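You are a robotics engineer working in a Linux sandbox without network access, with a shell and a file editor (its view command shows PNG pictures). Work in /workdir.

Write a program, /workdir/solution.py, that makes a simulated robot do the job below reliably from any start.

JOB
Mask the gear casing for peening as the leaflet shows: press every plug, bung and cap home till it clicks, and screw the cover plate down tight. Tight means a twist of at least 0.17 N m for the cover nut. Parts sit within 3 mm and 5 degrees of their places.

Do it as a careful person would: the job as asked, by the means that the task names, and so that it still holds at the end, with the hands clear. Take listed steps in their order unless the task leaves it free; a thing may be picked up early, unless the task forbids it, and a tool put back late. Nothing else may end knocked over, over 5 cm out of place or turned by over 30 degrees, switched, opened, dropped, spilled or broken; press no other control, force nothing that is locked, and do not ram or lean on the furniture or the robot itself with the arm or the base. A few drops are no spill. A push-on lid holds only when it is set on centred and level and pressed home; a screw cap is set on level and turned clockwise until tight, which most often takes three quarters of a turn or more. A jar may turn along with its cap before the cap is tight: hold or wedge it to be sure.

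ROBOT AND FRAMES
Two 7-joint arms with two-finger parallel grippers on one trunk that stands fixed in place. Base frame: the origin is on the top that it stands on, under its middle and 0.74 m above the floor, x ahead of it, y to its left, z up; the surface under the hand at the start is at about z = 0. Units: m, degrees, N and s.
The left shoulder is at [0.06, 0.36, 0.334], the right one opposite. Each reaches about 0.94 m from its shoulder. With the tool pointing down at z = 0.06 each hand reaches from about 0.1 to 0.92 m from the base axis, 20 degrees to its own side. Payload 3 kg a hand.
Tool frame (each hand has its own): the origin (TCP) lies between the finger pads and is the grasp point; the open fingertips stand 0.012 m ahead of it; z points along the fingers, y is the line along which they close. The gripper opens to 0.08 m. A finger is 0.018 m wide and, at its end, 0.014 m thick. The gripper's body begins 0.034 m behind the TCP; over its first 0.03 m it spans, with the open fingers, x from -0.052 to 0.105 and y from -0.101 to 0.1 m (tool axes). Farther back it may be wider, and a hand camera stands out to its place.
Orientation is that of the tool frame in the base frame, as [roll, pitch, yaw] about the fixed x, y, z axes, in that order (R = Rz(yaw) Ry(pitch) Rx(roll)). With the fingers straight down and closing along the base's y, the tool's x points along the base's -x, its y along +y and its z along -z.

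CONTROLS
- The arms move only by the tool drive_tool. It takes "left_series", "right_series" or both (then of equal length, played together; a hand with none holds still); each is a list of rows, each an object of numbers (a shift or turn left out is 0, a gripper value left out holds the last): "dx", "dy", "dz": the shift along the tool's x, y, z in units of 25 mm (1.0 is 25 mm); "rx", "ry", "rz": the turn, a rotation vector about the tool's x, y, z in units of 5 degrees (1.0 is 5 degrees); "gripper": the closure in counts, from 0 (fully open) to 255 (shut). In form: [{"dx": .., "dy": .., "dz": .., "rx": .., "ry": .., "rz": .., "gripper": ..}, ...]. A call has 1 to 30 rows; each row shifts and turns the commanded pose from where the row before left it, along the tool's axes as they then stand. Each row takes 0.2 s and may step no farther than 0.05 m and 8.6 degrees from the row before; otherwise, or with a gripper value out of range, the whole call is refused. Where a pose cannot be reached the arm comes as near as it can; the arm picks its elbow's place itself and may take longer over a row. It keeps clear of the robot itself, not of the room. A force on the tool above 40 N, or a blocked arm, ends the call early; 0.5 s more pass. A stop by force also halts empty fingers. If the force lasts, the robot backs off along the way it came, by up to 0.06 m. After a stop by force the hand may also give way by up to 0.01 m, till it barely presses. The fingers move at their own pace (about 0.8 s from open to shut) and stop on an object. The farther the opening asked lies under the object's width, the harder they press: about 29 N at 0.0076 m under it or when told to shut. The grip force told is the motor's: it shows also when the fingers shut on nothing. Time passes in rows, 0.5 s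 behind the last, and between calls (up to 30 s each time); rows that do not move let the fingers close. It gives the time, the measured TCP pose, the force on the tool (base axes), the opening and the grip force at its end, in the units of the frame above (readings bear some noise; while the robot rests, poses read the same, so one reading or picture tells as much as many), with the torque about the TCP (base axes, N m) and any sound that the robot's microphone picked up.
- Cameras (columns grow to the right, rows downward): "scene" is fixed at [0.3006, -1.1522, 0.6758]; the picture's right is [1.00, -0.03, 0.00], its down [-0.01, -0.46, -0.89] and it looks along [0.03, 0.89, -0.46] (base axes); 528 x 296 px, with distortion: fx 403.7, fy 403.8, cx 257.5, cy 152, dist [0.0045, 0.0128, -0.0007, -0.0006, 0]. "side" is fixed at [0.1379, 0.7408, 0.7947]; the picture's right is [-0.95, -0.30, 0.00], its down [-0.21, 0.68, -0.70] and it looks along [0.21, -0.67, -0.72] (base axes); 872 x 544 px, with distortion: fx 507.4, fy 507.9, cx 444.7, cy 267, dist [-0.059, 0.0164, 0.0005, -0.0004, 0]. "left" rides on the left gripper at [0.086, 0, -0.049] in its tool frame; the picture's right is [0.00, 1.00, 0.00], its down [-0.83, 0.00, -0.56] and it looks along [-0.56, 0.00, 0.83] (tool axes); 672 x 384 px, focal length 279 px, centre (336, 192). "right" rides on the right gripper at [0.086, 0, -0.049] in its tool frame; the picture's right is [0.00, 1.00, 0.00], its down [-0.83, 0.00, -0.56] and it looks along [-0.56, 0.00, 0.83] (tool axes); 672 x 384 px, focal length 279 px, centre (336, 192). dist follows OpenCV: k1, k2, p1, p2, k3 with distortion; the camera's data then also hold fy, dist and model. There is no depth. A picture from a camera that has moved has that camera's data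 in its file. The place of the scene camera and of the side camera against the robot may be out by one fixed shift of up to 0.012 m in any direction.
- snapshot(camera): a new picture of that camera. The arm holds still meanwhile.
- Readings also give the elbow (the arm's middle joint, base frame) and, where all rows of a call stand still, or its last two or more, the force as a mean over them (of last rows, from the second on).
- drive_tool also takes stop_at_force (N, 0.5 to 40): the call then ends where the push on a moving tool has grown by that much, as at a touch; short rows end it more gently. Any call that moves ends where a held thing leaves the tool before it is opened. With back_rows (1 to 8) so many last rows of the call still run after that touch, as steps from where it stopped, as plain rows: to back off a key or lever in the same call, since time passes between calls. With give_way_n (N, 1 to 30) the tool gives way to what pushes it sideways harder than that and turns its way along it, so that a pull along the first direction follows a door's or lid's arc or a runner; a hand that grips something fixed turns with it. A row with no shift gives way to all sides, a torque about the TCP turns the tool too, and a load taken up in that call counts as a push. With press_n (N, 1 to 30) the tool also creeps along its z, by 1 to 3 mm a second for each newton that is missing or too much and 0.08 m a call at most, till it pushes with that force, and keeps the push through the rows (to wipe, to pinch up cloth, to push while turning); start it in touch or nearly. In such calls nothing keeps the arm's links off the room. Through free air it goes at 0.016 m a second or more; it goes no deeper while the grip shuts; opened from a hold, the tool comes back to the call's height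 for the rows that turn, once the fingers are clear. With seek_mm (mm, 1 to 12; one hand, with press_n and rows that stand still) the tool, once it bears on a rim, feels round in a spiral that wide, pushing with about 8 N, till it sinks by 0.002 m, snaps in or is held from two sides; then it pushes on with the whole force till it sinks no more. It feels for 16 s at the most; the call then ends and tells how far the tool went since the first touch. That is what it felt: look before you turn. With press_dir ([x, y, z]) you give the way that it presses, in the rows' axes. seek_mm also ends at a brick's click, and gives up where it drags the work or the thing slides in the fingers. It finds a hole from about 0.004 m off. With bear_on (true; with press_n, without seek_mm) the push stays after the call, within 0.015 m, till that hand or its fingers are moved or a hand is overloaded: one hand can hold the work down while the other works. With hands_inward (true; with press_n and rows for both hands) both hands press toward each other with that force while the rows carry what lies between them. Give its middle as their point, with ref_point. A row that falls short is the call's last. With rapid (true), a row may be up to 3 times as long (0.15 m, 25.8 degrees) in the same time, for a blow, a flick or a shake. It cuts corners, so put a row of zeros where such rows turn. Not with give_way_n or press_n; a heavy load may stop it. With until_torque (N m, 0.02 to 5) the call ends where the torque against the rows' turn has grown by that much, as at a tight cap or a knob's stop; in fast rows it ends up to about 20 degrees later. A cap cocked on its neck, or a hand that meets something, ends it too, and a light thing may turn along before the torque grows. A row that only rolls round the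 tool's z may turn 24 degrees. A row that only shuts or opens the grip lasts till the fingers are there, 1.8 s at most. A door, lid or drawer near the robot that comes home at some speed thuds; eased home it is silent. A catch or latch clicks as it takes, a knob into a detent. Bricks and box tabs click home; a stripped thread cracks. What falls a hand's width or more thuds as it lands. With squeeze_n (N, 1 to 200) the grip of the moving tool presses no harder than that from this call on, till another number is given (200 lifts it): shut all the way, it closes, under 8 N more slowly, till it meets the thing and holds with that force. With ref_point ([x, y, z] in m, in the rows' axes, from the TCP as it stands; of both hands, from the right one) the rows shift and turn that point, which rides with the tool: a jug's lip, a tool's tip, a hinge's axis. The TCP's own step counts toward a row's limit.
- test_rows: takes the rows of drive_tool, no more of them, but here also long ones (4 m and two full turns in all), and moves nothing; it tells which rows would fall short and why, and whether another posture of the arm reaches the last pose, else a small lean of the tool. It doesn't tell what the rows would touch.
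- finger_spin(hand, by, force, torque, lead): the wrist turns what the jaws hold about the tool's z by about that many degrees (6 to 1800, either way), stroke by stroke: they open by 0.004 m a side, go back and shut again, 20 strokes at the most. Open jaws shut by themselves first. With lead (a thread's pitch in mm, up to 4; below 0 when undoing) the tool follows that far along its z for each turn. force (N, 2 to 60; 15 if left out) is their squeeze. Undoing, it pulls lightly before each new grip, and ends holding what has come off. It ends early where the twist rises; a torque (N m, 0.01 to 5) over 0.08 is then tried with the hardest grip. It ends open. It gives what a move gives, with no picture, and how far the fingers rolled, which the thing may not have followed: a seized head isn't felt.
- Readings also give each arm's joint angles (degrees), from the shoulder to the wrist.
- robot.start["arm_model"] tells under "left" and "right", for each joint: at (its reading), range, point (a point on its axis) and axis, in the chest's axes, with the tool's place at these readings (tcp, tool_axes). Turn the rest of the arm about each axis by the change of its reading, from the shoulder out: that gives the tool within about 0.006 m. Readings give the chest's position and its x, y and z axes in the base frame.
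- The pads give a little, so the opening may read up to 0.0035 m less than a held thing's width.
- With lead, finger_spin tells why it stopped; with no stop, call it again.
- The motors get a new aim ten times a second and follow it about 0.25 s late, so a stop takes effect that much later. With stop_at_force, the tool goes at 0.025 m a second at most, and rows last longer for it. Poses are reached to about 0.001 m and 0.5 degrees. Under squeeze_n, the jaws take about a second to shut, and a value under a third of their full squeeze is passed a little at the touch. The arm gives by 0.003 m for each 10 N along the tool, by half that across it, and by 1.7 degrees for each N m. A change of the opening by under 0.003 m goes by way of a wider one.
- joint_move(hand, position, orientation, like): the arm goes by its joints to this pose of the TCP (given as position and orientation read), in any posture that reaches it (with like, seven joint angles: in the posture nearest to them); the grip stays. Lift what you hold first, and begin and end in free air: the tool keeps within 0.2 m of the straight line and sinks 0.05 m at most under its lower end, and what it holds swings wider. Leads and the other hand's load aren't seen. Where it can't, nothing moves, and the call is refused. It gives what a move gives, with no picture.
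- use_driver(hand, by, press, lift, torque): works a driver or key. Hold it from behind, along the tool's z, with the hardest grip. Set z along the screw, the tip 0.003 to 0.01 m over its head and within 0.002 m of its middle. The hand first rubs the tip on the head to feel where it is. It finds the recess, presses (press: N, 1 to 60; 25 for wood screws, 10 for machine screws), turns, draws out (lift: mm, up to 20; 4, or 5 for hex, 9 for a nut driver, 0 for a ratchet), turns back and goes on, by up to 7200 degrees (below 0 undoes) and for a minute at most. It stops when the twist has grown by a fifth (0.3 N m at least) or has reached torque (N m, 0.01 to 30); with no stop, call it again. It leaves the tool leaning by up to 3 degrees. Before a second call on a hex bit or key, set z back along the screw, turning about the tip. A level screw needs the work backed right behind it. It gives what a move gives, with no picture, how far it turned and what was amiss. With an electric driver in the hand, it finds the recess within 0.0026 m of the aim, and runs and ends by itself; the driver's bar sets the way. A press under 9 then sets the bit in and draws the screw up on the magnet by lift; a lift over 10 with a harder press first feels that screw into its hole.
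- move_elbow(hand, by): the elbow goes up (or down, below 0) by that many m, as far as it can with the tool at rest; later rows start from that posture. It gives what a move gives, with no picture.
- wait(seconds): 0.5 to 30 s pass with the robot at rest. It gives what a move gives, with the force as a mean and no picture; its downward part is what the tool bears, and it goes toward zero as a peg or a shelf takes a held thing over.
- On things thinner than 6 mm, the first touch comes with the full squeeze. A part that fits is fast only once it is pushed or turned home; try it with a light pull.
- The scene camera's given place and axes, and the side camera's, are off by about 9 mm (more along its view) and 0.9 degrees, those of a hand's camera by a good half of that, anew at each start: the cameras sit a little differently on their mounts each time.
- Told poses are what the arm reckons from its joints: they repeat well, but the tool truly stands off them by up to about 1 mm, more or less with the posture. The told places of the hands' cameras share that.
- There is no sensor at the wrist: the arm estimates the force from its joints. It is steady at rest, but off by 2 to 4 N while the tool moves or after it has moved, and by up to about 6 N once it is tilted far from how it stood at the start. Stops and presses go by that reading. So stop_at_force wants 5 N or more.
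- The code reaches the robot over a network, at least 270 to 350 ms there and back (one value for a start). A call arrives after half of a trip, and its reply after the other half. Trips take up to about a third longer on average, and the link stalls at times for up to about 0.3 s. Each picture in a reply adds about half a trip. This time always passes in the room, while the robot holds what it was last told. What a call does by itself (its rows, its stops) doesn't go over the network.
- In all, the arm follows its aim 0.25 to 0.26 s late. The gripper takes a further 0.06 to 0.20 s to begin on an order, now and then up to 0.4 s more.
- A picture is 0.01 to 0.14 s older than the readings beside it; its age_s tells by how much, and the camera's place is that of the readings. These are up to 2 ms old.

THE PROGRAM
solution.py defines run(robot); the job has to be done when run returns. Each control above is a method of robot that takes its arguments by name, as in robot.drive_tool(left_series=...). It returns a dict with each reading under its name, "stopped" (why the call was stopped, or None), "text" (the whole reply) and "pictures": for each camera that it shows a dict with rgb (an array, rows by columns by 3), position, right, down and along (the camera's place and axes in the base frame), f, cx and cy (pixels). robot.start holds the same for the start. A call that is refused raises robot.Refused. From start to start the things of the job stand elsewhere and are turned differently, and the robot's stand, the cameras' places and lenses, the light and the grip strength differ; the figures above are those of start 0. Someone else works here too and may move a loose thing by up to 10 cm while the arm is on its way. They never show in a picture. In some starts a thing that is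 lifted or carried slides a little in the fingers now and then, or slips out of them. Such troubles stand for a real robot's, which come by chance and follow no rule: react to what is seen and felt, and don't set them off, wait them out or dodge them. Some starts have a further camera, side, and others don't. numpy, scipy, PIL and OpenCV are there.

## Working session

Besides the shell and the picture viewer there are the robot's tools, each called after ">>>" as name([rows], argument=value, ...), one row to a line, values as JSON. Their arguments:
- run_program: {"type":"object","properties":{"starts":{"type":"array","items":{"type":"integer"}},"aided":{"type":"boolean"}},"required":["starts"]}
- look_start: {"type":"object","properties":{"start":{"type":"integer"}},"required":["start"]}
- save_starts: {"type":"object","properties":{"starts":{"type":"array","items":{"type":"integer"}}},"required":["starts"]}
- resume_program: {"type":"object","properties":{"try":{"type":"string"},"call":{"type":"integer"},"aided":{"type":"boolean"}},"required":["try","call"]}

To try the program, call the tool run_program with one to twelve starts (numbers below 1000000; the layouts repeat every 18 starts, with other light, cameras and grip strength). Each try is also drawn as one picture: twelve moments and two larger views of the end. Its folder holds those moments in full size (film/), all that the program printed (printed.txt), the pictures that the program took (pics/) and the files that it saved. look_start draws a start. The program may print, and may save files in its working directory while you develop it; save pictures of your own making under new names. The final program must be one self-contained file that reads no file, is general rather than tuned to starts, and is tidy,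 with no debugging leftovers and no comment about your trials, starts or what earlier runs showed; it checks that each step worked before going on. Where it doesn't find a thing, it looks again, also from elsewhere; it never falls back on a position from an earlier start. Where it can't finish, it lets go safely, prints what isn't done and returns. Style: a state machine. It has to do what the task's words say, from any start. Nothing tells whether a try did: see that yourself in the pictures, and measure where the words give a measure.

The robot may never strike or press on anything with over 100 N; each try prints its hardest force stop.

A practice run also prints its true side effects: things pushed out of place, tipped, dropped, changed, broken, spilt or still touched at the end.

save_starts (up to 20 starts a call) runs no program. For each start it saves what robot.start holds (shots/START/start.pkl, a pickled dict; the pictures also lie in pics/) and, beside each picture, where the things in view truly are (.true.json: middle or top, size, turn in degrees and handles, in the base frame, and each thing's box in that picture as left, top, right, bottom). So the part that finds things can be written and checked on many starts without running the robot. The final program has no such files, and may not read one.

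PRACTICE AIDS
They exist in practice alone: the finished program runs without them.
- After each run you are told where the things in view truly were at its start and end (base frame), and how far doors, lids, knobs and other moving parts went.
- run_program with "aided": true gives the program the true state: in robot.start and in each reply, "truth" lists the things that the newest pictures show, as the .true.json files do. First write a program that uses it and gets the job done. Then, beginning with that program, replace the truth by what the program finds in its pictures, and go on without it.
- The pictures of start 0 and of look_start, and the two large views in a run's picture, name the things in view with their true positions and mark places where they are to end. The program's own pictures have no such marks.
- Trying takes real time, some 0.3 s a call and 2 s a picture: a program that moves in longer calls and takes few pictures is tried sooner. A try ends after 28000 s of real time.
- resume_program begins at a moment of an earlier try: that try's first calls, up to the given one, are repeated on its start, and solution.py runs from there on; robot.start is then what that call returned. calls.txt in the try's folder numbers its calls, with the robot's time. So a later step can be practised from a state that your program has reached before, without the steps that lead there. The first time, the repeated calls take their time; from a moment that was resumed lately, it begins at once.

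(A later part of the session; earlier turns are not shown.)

```bash
cd /workdir && ls && wc -l src/* && cat build.sh
```

```text
all.txt
ba.npy
ba.py
base.py
build.sh
debug.py
dev.py
e1.py
e2.py
e3.py
e4.py
e5.py
e6.py
e7.py
ed.py
exp.py
extra_grip.py
extra_test.py
lg.sh
mkexp.sh
mont.py
pics
resume.py
runs
shots
show.py
solution.py
src
st.py
start0
t1.py
t10.py
t11.py
t12.py
t13.py
t14.py
t15.py
t16.py
t17.py
t18.py
t19.py
t2.py
t20.py
t21.py
t22.py
t23.py
t24.py
t25.py
t26.py
t27.py
t3.py
t30.py
t31.py
t32.py
t33.py
t34.py
t4.py
t5.py
t6.py
t7.py
t8.py
t9.py
t_arm.py
tri.py
v
x.py
   118 src/a_geo.py
   105 src/b_arm.py
   119 src/c_things.py
   332 src/d_camera.py
   219 src/e_shapes.py
   392 src/f_room.py
   377 src/g_plan.py
   149 src/h_rig.py
   471 src/i_job.py
  2282 total
#!/bin/bash
# build.sh            final program;  build.sh dev [stop states]   with logging
cd /workdir
if [ "$1" = dev ]; then (cat src/*.py; echo "_STOP='$2'.split()"; cat debug.py; cat extra.py 2>/dev/null) > solution.py; else cat src/*.py > solution.py; fi
python3 -c "import ast;ast.parse(open('solution.py').read())" && python3 -m pyflakes solution.py 2>/dev/null; wc -l solution.py
```

```bash
cd /workdir && cat src/a_geo.py src/b_arm.py src/c_things.py
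```

```text
"""Masks a gear casing for peening, in the order of the leaflet.

The two hand cameras find the casing, the parts and what stands around them.
A planner picks hand, grip and posture for each part; a state machine then
fetches it, sets it on, drives it home and checks the result.

Lengths are in metres and angles in degrees, in the robot's base frame.
"""
import re
from collections import Counter
from dataclasses import dataclass, field, replace
from enum import Enum, auto
from functools import cached_property, lru_cache, reduce
from itertools import combinations, product

import cv2
import numpy as np
from scipy.ndimage import distance_transform_edt, map_coordinates
from scipy.optimize import least_squares, minimize
from scipy.spatial.transform import Rotation

# --------------------------------------------------------------- geometry

MM = 0.001
UP = np.array([0.0, 0.0, 1.0])
HANDS = ("left", "right")
TOOL_DOWN = np.diag([-1.0, 1.0, -1.0])


def other_hand(hand):
    return HANDS[hand == "left"]


def turn(axis, degrees):
    """Rotation matrices about x, y or z (axis 0, 1, 2), for one angle or many."""
    angle = np.radians(np.asarray(degrees, float))
    i, j = (axis + 1) % 3, (axis + 2) % 3
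    rot = np.zeros(angle.shape + (3, 3))
    rot[..., axis, axis] = 1
    rot[..., i, i] = rot[..., j, j] = np.cos(angle)
    rot[..., j, i] = np.sin(angle)
    rot[..., i, j] = -np.sin(angle)
    return rot


def from_rotvec(vector):
    return cv2.Rodrigues(np.asarray(vector, float))[0]


def to_rotvec(rot):
    return Rotation.from_matrix(rot).as_rotvec()


def unit(vector):
    return vector / np.linalg.norm(vector, axis=-1, keepdims=True)


def angle_between(a, b):
    return float(np.degrees(np.arccos(np.clip(unit(a) @ unit(b), -1, 1))))


def wrap(degrees):
    return (degrees + 180) % 360 - 180


def heading(vector):
    return float(np.degrees(np.arctan2(vector[1], vector[0])))


def across(axis):
    """Two unit vectors at right angles to the axis and to each other."""
    x, y, z = axis
    first = unit(np.array([-y, x, 0.0]) if abs(z) < 0.7 else np.array([z, 0.0, -x]))
    a, b, c = first
    return first, np.array([y * c - z * b, z * a - x * c, x * b - y * a])


def pointing_down(yaw, tilt=0.0):
    """Tool axes with the fingers down; a positive tilt raises the camera."""
    return turn(2, yaw) @ TOOL_DOWN @ turn(1, tilt)


@dataclass
class Pose:
    p: np.ndarray
    R: np.ndarray

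    def place(self, points):
        return np.asarray(points) @ self.R.T + self.p

    def local(self, points):
        return (np.asarray(points) - self.p) @ self.R

    def shifted(self, shift):
        return Pose(self.p + shift, self.R)

    def then(self, other):
        return Pose(self.place(other.p), self.R @ other.R)

    def inverse(self):
        return Pose(-self.p @ self.R, self.R.T)


def leaned(pose, middle, axis):
    """A pose moved to that middle, with its z turned onto that axis by the shortest way."""
    normal = np.cross(pose.R[:, 2], axis)
    angle = np.radians(angle_between(pose.R[:, 2], axis))
    return Pose(np.array(middle), from_rotvec(normal * angle / (np.linalg.norm(normal) + 1e-12)) @ pose.R)


def turn_between(a, b):
    """The angle between two orientations, or between many and one."""
    return np.degrees(np.arccos(np.clip(((a * b).sum((-1, -2)) - 1) / 2, -1, 1)))


def flat_pose(x, y, yaw, z=0.0):
    return Pose(np.array([x, y, z], float), turn(2, yaw))


# ------------------------------------------------------------- kinematics

UPPER_ARM, FOREARM, ELBOW_OFFSET = 0.316, 0.384, 0.0825
WRIST_TO_TCP = np.array([-0.088, 0.0, 0.207])
JOINT_AXES = (2, 1, 2, 1, 2, 1, 2)
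# From each joint to the next one, with the right arm stretched upright.
JOINT_STEPS = np.array([[0, 0, 0], [0, 0, 0], [0, 0, 0], [ELBOW_OFFSET, 0, UPPER_ARM],
                        [-ELBOW_OFFSET, 0, FOREARM], [0, 0, 0], WRIST_TO_TCP])
# Balls that fill the right arm: joint (from 0) that carries it, x, y, z, radius in mm.
ARM_BALLS = np.array([
    [0, 0, 0, -165, 58], [0, 0, -10, -115, 58], [0, 0, -35, -60, 60], [0, 0, -68, 0, 62],
    [1, 0, 68, 0, 62], [1, 0, 35, 60, 60], [1, 0, 10, 115, 58], [1, 0, 0, 170, 58],
    [2, 0, 0, 220, 58], [2, 35, 28, 270, 56], [2, 82, 55, 316, 57],
    [3, 0, -55, 0, 57], [3, -45, -25, 45, 56], [3, -82, 0, 95, 58],
    [4, 0, 0, -240, 56], [4, 0, 35, -185, 46], [4, 0, 70, -130, 38], [4, 0, 82, -70, 40],
    [4, 0, 78, 0, 53], [4, 0, 35, 0, 52],
    [5, 0, 0, 0, 52], [5, -88, 0, -35, 47], [5, -88, 0, 20, 47],
    [6, 0, 0, -130, 46], [6, 0, 50, -122, 34],
    [6, 0, 0, -88, 36], [6, 0, 38, -85, 34], [6, 0, -38, -85, 34],
    [6, 0, 75, -82, 30], [6, 0, -75, -82, 30], [6, 0, 80, -55, 24], [6, 0, -80, -55, 24],
    [6, 0, 40, -55, 24], [6, 0, -40, -55, 24], [6, 0, 0, -55, 24],
    [6, 88, 0, -52, 24], [6, 60, 0, -85, 18],
    [6, 0, 22, -20, 16], [6, 0, -22, -20, 16], [6, 0, 16, 0, 13], [6, 0, -16, 0, 13]])
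BALL_JOINT = ARM_BALLS[:, 0]
BALL_RADIUS = ARM_BALLS[:, 4] * MM
# Balls that fill an arm's foot, from the point under the shoulder, and the camera mast.
FOOT_BALLS = MM * np.array([
    [0, 0, 15, 74], [0, 0, 65, 68], [0, 0, 115, 62], [-80, 0, 45, 72],
    [-35, 45, 10, 50], [-35, -45, 10, 50], [-100, 40, 10, 50], [-100, -40, 10, 50]])
MAST_BALLS = MM * np.array(
    [[0, 0, 25, 54], [45, 0, 92, 30], [0, 0, 85, 42], [-50, 0, 92, 32], [-90, 0, 92, 32]]
    + [[-0.22 * (z - 100), 0, z, 26] for z in range(130, 1000, 35)])


class Arm:
    """Forward and inverse kinematics of one arm; the left is the right one mirrored."""

    def __init__(self, hand, model, chest):
        self.side = 1.0 if hand == "left" else -1.0
        self.mirror = np.array([1.0, -self.side, 1.0])
        self.shoulder = np.array(model["point"][0]) + chest
        self.low, self.high = np.array(model["range"]).T
        self.foot = FOOT_BALLS + np.r_[self.shoulder[:2], 0, 0]

    def _frames(self, joints):
        rot = np.broadcast_to(np.eye(3), (len(joints), 3, 3))
        at = np.zeros((len(joints), 3))
        for i, axis in enumerate(JOINT_AXES):
            if i < 6:
                at = at + rot @ JOINT_STEPS[i]
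                rot = rot @ turn(axis, joints[:, i])
            else:
                at = at + rot @ WRIST_TO_TCP
                rot = rot @ turn(axis, joints[:, i])
            yield at, rot

    def tool(self, joints):
        *_, (at, rot) = self._frames(np.asarray(joints, float)[None])
        return Pose(at[0] * self.mirror + self.shoulder,
                    rot[0] * np.outer(self.mirror, self.mirror))

    def balls(self, joints):
        """Centres of the arm's balls for each row of joint angles."""
        centres = [at[:, None] + (rot @ (ARM_BALLS[BALL_JOINT == i, 1:4].T * MM)).transpose(0, 2, 1)
                   for i, (at, rot) in enumerate(self._frames(np.atleast_2d(joints)))]
        return np.concatenate(centres, axis=1) * self.mirror + self.shoulder

    def postures(self, pose, step=3.0):
        """Postures that reach the pose, by last joint and branch, and their margin to the stops.

        The margin is negative where a posture doesn't exist.
        """
        q7 = np.tile(np.arange(self.low[6] + 2, self.high[6] - 1, step), 2)
        link6 = (pose.R * np.outer(self.mirror, self.mirror)) @ turn(2, -q7)
        wrist = (pose.p - self.shoulder) * self.mirror - link6 @ WRIST_TO_TCP
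        upper, fore = JOINT_STEPS[3], JOINT_STEPS[4]
        bend = ((wrist ** 2).sum(1) - upper @ upper - fore @ fore) / (
            2 * np.linalg.norm(upper) * np.linalg.norm(fore))
        q4 = angle_between(upper, fore) + np.degrees(np.arccos(np.clip(bend, -1, 1)))
        in4 = turn(1, -q4) @ upper + fore
        x, y, z = np.einsum("nij,ni->jn", link6, wrist)
        spread = in4[:, 2] / np.hypot(x, z)
        branch = np.repeat([1, -1], len(q7) // 2)
        q6 = branch * np.arccos(np.clip(spread, -1, 1)) - np.arctan2(x, z)
        q5 = wrap(np.degrees(np.arctan2(0, in4[:, 0])
                             - np.arctan2(y, x * np.cos(q6) + z * np.sin(q6))))
        q6 = wrap(np.degrees(q6) - 70) + 70
        link3 = link6 @ turn(1, -q6) @ turn(2, -q5) @ turn(1, -q4)
        q1 = np.degrees(np.arctan2(link3[:, 1, 2], link3[:, 0, 2]))
        q2 = np.degrees(np.arccos(np.clip(link3[:, 2, 2], -1, 1)))
        q3 = np.degrees(np.arctan2(link3[:, 2, 1], -link3[:, 2, 0]))
        joints = np.vstack([np.c_[q1, q2, q3, q4, q5, q6, q7],
                            np.c_[wrap(q1 + 180), -q2, wrap(q3 + 180), q4, q5, q6, q7]])
        margin = np.minimum(joints - self.low, self.high - joints).min(1)
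        margin[np.tile((abs(bend) > 1) | (abs(spread) > 1), 2)] = -1
        return joints, margin


# A finger from its tip up: z, half of its breadth, and its inner and outer face from the pad.
FINGER_SHAPE = MM * np.array([[12, 9, 0, 14.5], [-12, 10, 0, 18], [-18, 11, 0, 27], [-44, 12, 12, 48]])
# The rest of the hand as boxes: its body, the block behind it, the camera and its bracket.
HAND_BOXES = MM * np.array([
    [[-21, -103, -70], [21, 103, -37]], [[-30, -103, -103], [30, 103, -70]], [[-53, -18, -88], [-21, 18, -43]],
    [[72, -15, -90], [108, 15, -46]], [[30, -6, -105], [72, 6, -72]]])


# ----------------------------------------------------- parts and casing

@dataclass(frozen=True, eq=False)
class Kind:
    """A kind of part. Its own frame has z along its axis, from the end that goes in first."""
    name: str
    colour: str
    rings: np.ndarray      # from, to and radius of the cylinders that make it up
    entry: float           # height of its lower end when it first meets its seat
    seated: float          # the same when it is home
    lying: tuple = ()      # tilts at which it may be found lying; it can be laid down at the first

    @property
    def length(self):
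        return self.rings[-1, 1]

    @property
    def radius(self):
        return self.rings[:, 2].max()

    @property
    def handle(self):
        """The cylinder that is gripped."""
        return self.rings[np.argmax(self.rings[:, 1] - self.rings[:, 0])]

    @property
    def width(self):
        return 2 * self.handle[2]


def kind_in_mm(name, colour, rings, entry, seated, lying=()):
    return Kind(name, colour, np.array(rings) * MM, entry * MM, seated * MM, lying)


PLATE_HALF = np.array([23, 51, 5]) * MM
PLATE = kind_in_mm("cover plate", "black", [[0, 10, 23]], 82, 62)
NUT = kind_in_mm("cover nut", "gold", [[0, 3.3, 6], [3.3, 14.8, 12.2]], 82, 72, (90, 26))
SMALL_BUNG = kind_in_mm("small bung", "orange", [[0, 10, 13.5], [10, 13.6, 20], [13.6, 32, 9.1], [32, 33, 8]],
                        62, 52, (57, 120))
LARGE_BUNG = kind_in_mm("large bung", "green", [[0, 10, 19.6], [10, 13.6, 26], [13.6, 32, 9.1], [32, 33, 8]],
                        62, 52, (57, 132))
WIDE_PLUG = kind_in_mm("wide plug", "blue", [[0, 3, 6.1], [3, 10, 7.1], [10, 13.6, 11.5], [13.6, 33, 8]],
                       62, 52, (101, 65))
STUD_CAP = kind_in_mm("stud cap", "gold", [[0, 20.5, 7.5], [20.5, 22, 6]], 74, 56, (90,))
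SMALL_PLUG = kind_in_mm("small plug", "red", [[0, 3, 2.6], [3, 10, 3.7], [10, 13.6, 8], [13.6, 32, 6], [32, 33, 5]],
                        62, 52, (96, 62))

# The leaflet's steps in order, with the places in the casing's frame (mm) and each hole's radius.
LEAFLET = [
    (PLATE, [(0, -92.5)], 0),
    (NUT, [(-34.5, -92.5), (34.5, -92.5)], 0),
    (SMALL_BUNG, [(0, -13)], 14.75),
    (LARGE_BUNG, [(0, 67)], 20.7),
    (WIDE_PLUG, [(-23, 127), (23, 127)], 7.1),
    (STUD_CAP, [(-70.3, -36.4), (70.3, -36.4), (-70.3, 73.4), (70.3, 73.4)], 0),
    (SMALL_PLUG, [(-73, -127), (73, -127), (-74, 21), (74, 21), (-72, 127), (72, 127)], 3.85)]
KINDS = [kind for kind, _, _ in LEAFLET]
HOLE_EDGE_Z, WINDOW_Z = 60.4 * MM, 61.6 * MM
WINDOW_HALF = np.array([21.7, 12.7]) * MM


@dataclass(eq=False)
class Seat:
    """A place on the casing where one part belongs."""
    kind: Kind
    at: np.ndarray
    hole: float
    filled: bool = False
    done: bool = False

    def outline(self):
        """Points on the edge of the dark opening here, and the way outward from each."""
        if self.kind is PLATE:
            ways = np.repeat([[1, 0, 0], [-1, 0, 0], [0, 1, 0], [0, -1, 0]], 6, axis=0)
            along = ways[:, [1, 0, 2]] * np.tile(np.linspace(-0.65, 0.65, 6), 4)[:, None]
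            return (ways + along) * np.r_[WINDOW_HALF, 0] + np.r_[self.at[:2], WINDOW_Z], ways
        count = 0 if not self.hole else 16 if self.hole < 10 * MM else 28
        ways = turn(2, np.arange(count) * 360 / max(count, 1))[:, :, 0]
        return ways * self.hole + np.r_[self.at[:2], HOLE_EDGE_Z], ways


def make_seats():
    return [Seat(kind, np.array([x * MM, y * MM, kind.seated]), hole * MM)
            for kind, places, hole in LEAFLET for x, y in places]


def block(half_x, half_y, top, x=0, y=0):
    """An upright block from sizes in mm, as its outline and the height of its top."""
    corners = np.array([[1, 1, 0], [-1, 1, 0], [-1, -1, 0], [1, -1, 0]]) * [half_x, half_y, 0]
    return (corners + [x, y, 0]) * MM, top * MM


def post(radius, top, x=0, y=0):
    return (turn(2, np.arange(0, 360, 20))[:, :, 0] * radius + [x, y, 0]) * MM, top * MM


def places_of(kind):
    return LEAFLET[KINDS.index(kind)][1]


CASING_SHAPE = (
    [block(109, 164, 10), block(100, 153, 19), block(91, 144, 52), block(51, 22, 62, 0, -92.5),
     block(12, 165, 31), post(22, 62, *places_of(SMALL_BUNG)[0]), post(28, 62, *places_of(LARGE_BUNG)[0])]
    + [post(7, 16, x, y) for x in (-99, 99) for y in (-153, 153)]
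    + [post(3, 82, *place) for place in places_of(NUT)]
    + [post(13, 62, *place) for place in places_of(WIDE_PLUG)]
    + [post(*size, *place) for place in places_of(STUD_CAP) for size in ((9.5, 56), (4, 74))]
    + [post(9.5, 62, *place) for place in places_of(SMALL_PLUG)])
TRAY_SHAPE = ([block(124, 114, 4)] + [block(2.5, 114, 9.5, x, 0) for x in (-122, 122)]
              + [block(124, 2.5, 9.5, 0, y) for y in (-112, 112)])
RACK_SHAPE = ([block(74.5, 71.5, 12)] + [post(8, 22, x, y) for x in (-48.5, -2) for y in (-46, 0, 46)]
              + [post(11.5, 22, 48, y) for y in (-29, 29)])
# What the hand has to keep off of the robot itself: an arm's foot, and the foot of the camera mast.
FOOT_SHAPE = [post(100, 155)]
MAST_SHAPE = [post(53, 56), block(86, 27, 106, -15), post(30, 900, -10)]
# The leaflet leans back from its lower edge, which lies along the y of its frame.
STAND_SHAPE = [block(100 - x / 2, 212, min(12 + 1.75 * x, 275), 100 + x / 2) for x in range(0, 160, 2)]
```

```bash
cd /workdir && cat src/g_plan.py
```

```text
# --------------------------------------------------------------- planning

TRAVEL_HEIGHTS = (0.15, 0.21, 0.28)
LOOK_HEIGHT = 0.05          # how far over its goal the hand stops to look
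PARKED = np.array([-140.0, 9, 86, 120, -9, 58, -20])      # the shoulder is turned to leave room by the foot
COLUMN, WRIST, PALM = slice(0, 7), slice(16, None), slice(25, None)   # groups of the arm's balls
STROKE_START = {"left": 85, "right": -175}     # of the last joint, for screwing
SPACE_CELL = 10 * MM
PAD_HALF = np.array([8.5, 1, 11.5]) * MM
# Where on the pads a pinched point may lie, and what it costs to have it near their edge.
PAD_SPOTS = MM * np.array([[x, 0, z] for x in (-7, -3.5, 0, 3.5, 7) for z in np.arange(-5, 10.1, 1.25)])
PAD_COSTS = ((PAD_SPOTS / PAD_HALF) ** 4).sum(1) * 2
# From tight to roomy: play round the fingers and under them, round the body and under it,
# and how much wider than the part the fingers open (mm); then the cost of having no more room.
# The first is only for fetching a part out of a tight corner.
PLAYS = ((0, 0.0, 2, 0, 6, 7.0), (0, 0.7, 4, 2, 8, 2.5), (2, 0.9, 5, 3, 10, 0.8), (3, 1.1, 7, 6, 14, 0.3),
         (6, 1.3, 10, 10, 18, 0.0))
BODY_SKIN = np.vstack([box_skin(low, high, 7 * MM) for low, high in HAND_BOXES])


def gaps(balls, radii, others, other_radii):
    """For each posture, the least gap between two sets of balls."""
    apart = np.linalg.norm(balls[:, :, None] - others[..., None, :, :], axis=-1)
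    return (apart - radii[:, None] - other_radii).min((1, 2))


@lru_cache
def finger_skin(shut, wide):
    """Points round the space that the fingers sweep between two openings."""
    slices = []
    for z in np.arange(12, -38, -2) * MM:
        half, inner, outer = (np.interp(-z, -FINGER_SHAPE[:, 0], column) for column in FINGER_SHAPE.T[1:])
        points = box_skin(np.array([-half, shut / 2 + inner, z - MM]), np.array([half, wide / 2 + outer, z]), 2 * MM)
        rim = (abs(points[:, 0]) == half) | np.isin(points[:, 1], (points[:, 1].min(), points[:, 1].max()))
        slices.append(points[(points[:, 2] == z) & (rim | (not slices))])
    return np.vstack([np.vstack(slices) * [1, side, 1] for side in (-1, 1)])


def span_of(kind, tool, breadth=PAD_HALF[0] + 2 * MM):
    """How wide the part is between the fingers, for a pose of the tool in its frame."""
    x, y, z = tool.local(skin_of(kind)).T
    return 2 * abs(y[(abs(x) < breadth) & (z < 14.5 * MM)]).max()


@dataclass
class Grip:
    """A way to hold a part: the tool's pose in the part's frame."""
    cost: float
    tilt: float
    tool: Pose


@lru_cache
def grips_of(kind):
    """The grips on a part's handle, the best first: straight, centred and along much of it."""
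    low, high, _ = kind.handle - kind.length / 2
    line = np.outer(np.arange(low + MM / 4, high, MM / 2), UP)
    facing, grips = flat_pose(0, 0, 90 * (kind is PLATE)), []
    for tilt, side, rise in product(range(-70, 71, 7), np.arange(-12, 13, 1.5), np.arange(7.6, 30, 1.5)):
        tool = facing.then(Pose(np.array([side * MM, 0, low + rise * MM]), pointing_down(0, tilt)))
        held = (abs(tool.local(line)) < PAD_HALF).all(1).sum() / 2
        if held > 5 and (kind is PLATE or span_of(kind, tool) < kind.width + MM):
            grips.append(Grip((tilt / 55) ** 2 + 0.6 * bool(tilt) + abs(side) / 10 + 14 / held, tilt, tool))
    return sorted(grips, key=lambda grip: grip.cost)


def pinches_of(part):
    """Orientations in which the fingers can close on a part where it lies, with their costs, the best first."""
    options = []
    for yaw, tilt, roll in product(range(0, 360, 10), range(-40, 66, 5), (0, -5, 5, -10, 10, -15, 15)):
        axes = pointing_down(yaw) @ turn(0, roll) @ turn(1, tilt)
        skew = (2.5 * np.degrees(np.arccos(min(abs(axes[:, 1] @ part.pose.R[:, 0]), 1))) if part.kind is PLATE
                else abs(90 - angle_between(axes[:, 1], part.axis)) * (2.5 if part.tilt < 45 else 1))
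        if skew < 46 or part.kind is not PLATE and part.tilt > 45:
            askew = min(skew / 22, 2 + abs(90 - skew) / 60)      # end to end holds too
            options.append(((tilt / 55) ** 2 + askew ** 2 + abs(roll) / 20, tilt, axes))
    return sorted(options, key=lambda option: option[0])


def anchors_of(kind):
    """Points within a part on which the pads can close."""
    if kind is PLATE:
        return MM * np.array([[0, y, 2.5] for y in range(-40, 41, 10)])
    return np.outer(np.linspace(-1, 1, 6) * (kind.length / 2 - 3.5 * MM), UP)


def spins_of(kind):
    """The turns about a part's axis in which it can be gripped."""
    return turn(2, (0, 180) if kind is PLATE else np.arange(0, 360, 15))


@dataclass
class Stance:
    """Where a hand works, how wide it opens there, and the posture above it from which it comes down."""
    cost: float
    tool: Pose
    opening: float
    above: np.ndarray


@dataclass
class Plan:
    """How one part gets to a seat, or to a free spot if there is no seat."""
    cost: float
    hand: str
    part: Part
    seat: Seat
    target: Pose
    pick: Stance
    place: Stance


class Space:
    """The free space of the arms, over a height map; the arm that doesn't work stands parked."""

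    def __init__(self, arms, heights):
        self.arms, self.heights = arms, heights
        step = round(SPACE_CELL / MM)
        coarse = heights.reshape(heights.shape[0] // step, step, -1, step).max((1, 3))
        self.distance = distance_transform_edt(np.arange(0, 0.7, SPACE_CELL) > coarse[..., None], SPACE_CELL)

    def clearance(self, hand, joints, other=PARKED, travelling=True):
        """For each posture, how much more room it leaves than it must.

        The hand itself counts only in travel; at work, the planner fits its true shape in.
        """
        arm, second = self.arms[hand], self.arms[other_hand(hand)]
        balls = arm.balls(joints)
        cells = (balls - np.r_[BENCH[0] + SPACE_CELL / 2, 0]) / SPACE_CELL
        room = map_coordinates(self.distance, cells.transpose(2, 0, 1), order=1, mode="nearest") - BALL_RADIUS
        room[:, PALM] = np.minimum(room, balls[..., 2] - BALL_RADIUS - 0.05)[:, PALM] - 0.015
        moving = slice(8, None if travelling else PALM.start)
        fixed = np.vstack([arm.foot, MAST_BALLS, second.foot])
        return np.min([room[:, moving].min(1) - 0.014,
                       gaps(balls[:, moving], BALL_RADIUS[moving], fixed[:, :3], fixed[:, 3]) - 0.021,
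                       gaps(balls[:, 8:], BALL_RADIUS[8:], second.balls(other)[0], BALL_RADIUS) - 0.027,
                       gaps(balls[:, WRIST], BALL_RADIUS[WRIST], balls[:, COLUMN], BALL_RADIUS[COLUMN]) - 0.021], 0)

    def posture(self, hand, tool, near, exits=None):
        """The easiest posture for a pose and its cost, or None.

        With exits, it is the posture at one of those points from which the hand can come down to the pose.
        """
        arm = self.arms[hand]
        low, margin = arm.postures(tool)
        low, margin = low[margin > 5], margin[margin > 5]
        efforts = ((low[:, 2] / 80) ** 2 + (low[:, 4] / 90) ** 2 + np.maximum(20 - margin, 0) / 10
                   + np.maximum(25 - abs(low[:, 5]), 0) / 15 + np.maximum(100 - low[:, 3], 0) / 50)
        for point in (exits or [tool.p]) if len(low) else ():
            high, margin = arm.postures(Pose(point, tool.R))
            high = high[margin > 5]
            changes = np.linalg.norm(high[:, None] - low, axis=2)
            follows, change = changes.argmin(1), changes.min(1)
            costs = efforts[follows] + change / 100 + abs(high - near).max(1) / 400
            order = [i for i in costs.argsort() if change[i] < 50]
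            for some in (order[:8], order[8::2]):
                spare = self.clearance(hand, low[follows[some]], travelling=False) if some else np.zeros(0)
                if (spare > 0).any():
                    spare = np.minimum(spare, self.clearance(hand, high[some]))
                    totals = np.where(spare > 0, costs[some] + np.maximum(0.025 - spare, 0) / 0.02, np.inf)
                    if totals.min() < np.inf:
                        return high[some[totals.argmin()]], totals.min()
        return None, np.inf

    def route(self, hand, start, goal, other):
        """Postures that lead from one to another by straight moves of the joints, or None."""
        least = min(0.0, *self.clearance(hand, np.array([start, goal]), other)) - 0.004

        def free(a, b):
            way = np.linspace(a, b, int(abs(a - b).max() / 3) + 2)
            return all(self.clearance(hand, some, other).min() > least for some in (way[::5], way))

        if free(start, goal):
            return [goal]
        arm, random = self.arms[hand], np.random.default_rng(0)
        for spread in (6, 12, 24, 40):
            stops = start + np.outer(random.random(120), goal - start) + random.normal(0, spread, (120, 7))
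            stops = np.clip(stops, arm.low + 8, arm.high - 8)
            stops = stops[self.clearance(hand, stops, other) > 0.015]
            stops = sorted(stops, key=lambda stop: np.linalg.norm(stop - start) + np.linalg.norm(stop - goal))[:30]
            firsts = [stop for stop in stops if free(start, stop)]
            lasts = [stop for stop in stops if free(stop, goal)]
            for first, last in sorted(product(firsts, lasts), key=lambda pair: np.linalg.norm(pair[0] - pair[1]))[:40]:
                if free(first, last):
                    return [first, goal] if first is last else [first, last, goal]
        return None

    def viewpoints(self, point, joints):
        """A hand, and two of its postures from which its camera sees a point from different sides."""
        options = []
        for hand in HANDS:
            found = []
            for yaw, height in product(range(0, 360, 30), TRAVEL_HEIGHTS):
                back = 0.6 * (height - point[2]) - 0.06
                tool = Pose(np.r_[point[:2], height] - turn(2, yaw)[:, 0] * back, pointing_down(yaw))
                posture, cost = self.posture(hand, tool, joints[hand])
                found.append((cost + 10 * height, yaw, posture))
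            options += [(a[0] + b[0] + 2 * abs(np.cos(np.radians(a[1] - b[1]))), hand, [a[2], b[2]])
                        for a, b in combinations(found, 2) if a[1] != b[1]]
        cost, hand, postures = min(options, key=lambda option: option[0])
        return hand, postures if cost < np.inf else []


class Planner:
    """Chooses hand, grip and postures for one part; it shuns stances that have failed."""

    def __init__(self, space, room, part, joints, failed):
        self.space, self.room, self.part, self.joints, self.failed = space, room, part, joints, failed
        heights = room.heights(without=part)
        stamp(heights, flat_pose(0, 0, 0), MAST_SHAPE)
        for arm in space.arms.values():
            stamp(heights, flat_pose(*arm.shoulder[:2], 0), FOOT_SHAPE)
        self.widened = [heights]
        for shape in (cv2.MORPH_RECT, cv2.MORPH_CROSS) * 5:
            self.widened.append(cv2.dilate(self.widened[-1], cv2.getStructuringElement(shape, (3, 3))))
        self._postures = {}

    def play(self, positions, rotations, width):
        """For poses of the tool, which of PLAYS it has on its way straight down; else -1."""
        levels, alive = np.full(len(positions), -1), np.nonzero(rotations[:, 2, 2] < -0.3)[0]
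        for level, (beside, under, around, below, wider, _) in enumerate(PLAYS):
            fingers = finger_skin(self.part.kind.width, width + wider * MM)
            for stride, (skin, play, drop) in product((23, 1), ((fingers, beside, under), (BODY_SKIN, around, below))):
                if not len(alive):
                    return levels
                points = skin[::stride] @ rotations[alive].transpose(0, 2, 1) + positions[alive, None]
                alive = alive[(points[..., 2] - self.widened[play][cells_of(points)]).min(1) > drop * MM]
            levels[alive] = level
        return levels

    def exits(self, tool, outward):
        """Points at which the hand may leave a pose: straight up, or slanting away from an arm's foot."""
        points = [np.r_[tool.p[:2], height] for height in TRAVEL_HEIGHTS]
        for point in (points[0] + outward * way for way in (0.05, 0.1) if outward.any()):
            line = np.linspace(tool.p + UP * LOOK_HEIGHT, point, 5) - UP * 0.025
            if (self.play(line, np.array([tool.R] * 5), self.part.kind.width) > 0).all():
                points.append(point)
        return points

    def stance(self, hand, tool, level, width):
        """The stance at a pose that has that play. Postures are shared among poses near each other."""
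        outward = min(((tool.p - arm.shoulder) * [1, 1, 0] for arm in self.space.arms.values()), key=np.linalg.norm)
        cramped = np.linalg.norm(outward) < 0.22
        key = (hand, *np.rint(tool.p / (0.008 if cramped else 0.04)), *np.rint(tool.R.ravel() * 20))
        if key not in self._postures:
            exits = self.exits(tool, unit(outward) * cramped)
            self._postures[key] = self.space.posture(hand, tool, self.joints[hand], exits)
        above, effort = self._postures[key]
        *_, wider, cost = PLAYS[level]
        cost += 3 * sum(other == hand and np.linalg.norm(pose.p - tool.p) < 0.02
                        and turn_between(pose.R, tool.R) < 20 for other, pose in self.failed)
        return Stance(cost + effort, tool, min(width + wider * MM, FULL_OPENING), above)

    def stances(self, hands, pose, grip, like=None):
        """For each hand that has one, its best stance with that grip on the part at a pose.

        If `like` is given, only stances that are turned about as that pose count.
        """
        frames, width = pose.R @ spins_of(self.part.kind), self.part.kind.width
        if like is not None:
            frames = frames[turn_between(frames @ grip.tool.R, like.R) < 17]
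        positions, rotations = frames @ grip.tool.p + pose.p, frames @ grip.tool.R
        levels, best = self.play(positions, rotations, width), {}
        for hand, spin in product(hands, np.argsort(-levels, kind="stable")[:(levels > 0).sum()]):
            bound = best[hand].cost if hand in best else np.inf
            if PLAYS[levels[spin]][-1] + 0.25 < bound:
                stance = self.stance(hand, Pose(positions[spin], rotations[spin]), levels[spin], width)
                if stance.cost < bound:
                    best[hand] = stance
        return best

    def to_seat(self, pose, hands=HANDS, like=None):
        """The best plan to bring the part from a pose to a free seat, or None."""
        best, enough, tried = None, np.inf, Counter()
        for grip in grips_of(self.part.kind):
            if grip.cost > enough:
                break
            hopeful = tried[grip.tilt] < 6 and abs(angle_between(pose.R[:, 2], UP) - abs(grip.tilt)) < 62
            picks = self.stances(hands, pose, grip, like) if hopeful else {}
            tried[grip.tilt] += bool(picks)
            for _, seat, target in self.free_seats:
                bound = best.cost - grip.cost - 0.25 if best else np.inf
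                able = [hand for hand in picks if picks[hand].cost < bound]
                for hand, place in (self.stances(able, target, grip) if able else {}).items():
                    cost = grip.cost + picks[hand].cost + place.cost
                    if not best or cost < best.cost:
                        best = Plan(cost, hand, self.part, seat, target, picks[hand], place)
                        enough = (grip.cost + cost - 1.2) / 2
        return best

    def pinch(self, hands, axes):
        """For each hand that has one, its best stance for a pinch in that orientation."""
        part, options = self.part, []
        for anchor in anchors_of(part.kind):
            tool = Pose(part.pose.place(anchor), axes)
            width = 2 * MM * np.ceil(span_of(part.kind, part.pose.inverse().then(tool), 16 * MM) / (2 * MM))
            positions = tool.place(-PAD_SPOTS)
            levels = self.play(positions, np.broadcast_to(axes, (len(positions), 3, 3)), width)
            costs = PAD_COSTS + np.linalg.norm(anchor) / part.kind.length
            options += [(costs[i] + PLAYS[levels[i]][-1], costs[i], positions[i], levels[i], width)
                        for i in np.nonzero(levels >= 0)[0]]
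        best = {}
        for hand, (_, cost, position, level, width) in product(hands, sorted(options, key=lambda o: o[0])[:24]):
            stance = None if hand in best else self.stance(hand, Pose(position, axes), level, width)
            if stance and stance.cost < np.inf:
                best[hand] = replace(stance, cost=stance.cost + cost)
        return best

    def to_free_spot(self, hands=HANDS, like=None):
        """The best plan to pinch the part in any way and put it on a free spot, or None."""
        best, enough, tried = None, np.inf, Counter()
        for cost, tilt, axes in pinches_of(self.part):
            if cost > enough:
                break
            if tried[tilt] > 2 or like is not None and turn_between(axes, like.R) > 17:
                continue
            for hand, pick in self.pinch(hands, axes).items():
                tried[tilt] += 1
                held = squared(pick.tool.inverse().then(self.part.pose), self.part.kind)
                plan = self.put_down(hand, held, self.free_spots)
                if plan and (not best or cost + pick.cost + plan.cost < best.cost):
                    best = replace(plan, cost=cost + pick.cost + plan.cost, pick=pick)
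                    enough = cost + (pick.cost + plan.cost - 1.5) / 2
        return best

    def put_down(self, hand, held, targets):
        """The best plan to bring the part, held like that, to one of the targets (cost, seat, pose); or None."""
        grip, best = Grip(0, 0, held.inverse()), None
        for cost, seat, target in targets:
            place = None if best and cost + 0.5 > best.cost else self.stances([hand], target, grip).get(hand)
            if place and (not best or cost + place.cost < best.cost):
                best = Plan(cost + place.cost, hand, self.part, seat, target, None, place)
        return best

    def to_screw(self, seat):
        """A plan to grip the nut on this seat from straight above, at the start of a stroke; or None."""
        plans = []
        for hand, yaw in product(HANDS, range(0, 360, 10)):
            tool = Pose(self.part.pose.p + UP * (16 * MM - NUT.length / 2), pointing_down(yaw))
            stance = self.stance(hand, tool, 2, NUT.width)
            if stance.cost < np.inf:
                cost = stance.cost + abs(stance.above[6] - STROKE_START[hand]) / 30
                plans.append(Plan(cost, hand, self.part, seat, self.room.seat_pose(seat), stance, stance))
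        return min(plans, key=lambda plan: plan.cost, default=None)

    def to_press(self, seat):
        """A plan to set the shut fingers on top of the part on this seat, from straight above; or None."""
        grip = Grip(0, 0, Pose(UP * (self.part.kind.length / 2 + FINGER_SHAPE[0, 0]), TOOL_DOWN))
        return min((Plan(stance.cost + abs(stance.above - self.joints[hand]).max() / 40, hand, self.part, seat,
                         self.part.pose, stance, stance)
                    for hand, stance in self.stances(HANDS, self.part.pose, grip).items()),
                   key=lambda plan: plan.cost, default=None)

    @cached_property
    def free_seats(self):
        return [(0, seat, self.room.seat_pose(seat)) for seat in self.room.seats
                if seat.kind is self.part.kind and not seat.filled]

    @cached_property
    def free_spots(self):
        """Poses for the part on open stretches of the mat, with what it costs to go on from there."""
        kind = self.part.kind
        taken = (self.widened[0][::10, ::10] > 0) | self.room.barred[::10, ::10]
        open_by = distance_transform_edt(~taken) * 10 * MM
        x, y = np.meshgrid(*(BENCH[0, i] + np.arange(taken.shape[i]) * 10 * MM for i in (0, 1)), indexing="ij")
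        targets = []
        for arm in self.space.arms.values():
            worth = np.minimum(open_by, 0.11) - 0.25 * np.hypot(x - 0.42, (y - 0.25 * arm.side) / 2)
            cell = np.unravel_index(worth.argmax(), worth.shape)
            for axis in resting_axes(kind)[:9 if kind.lying and self.part.tilt > 45 else 1]:
                target = pose_along([x[cell], y[cell], lowest_of(kind, axis) + 0.5 * MM], axis)
                onward = self.to_seat(target)
                targets.append((onward.cost if onward else 25, target))
        least = min(cost for cost, _ in targets)
        return sorted(((cost - least, None, target) for cost, target in targets), key=lambda target: target[0])
```

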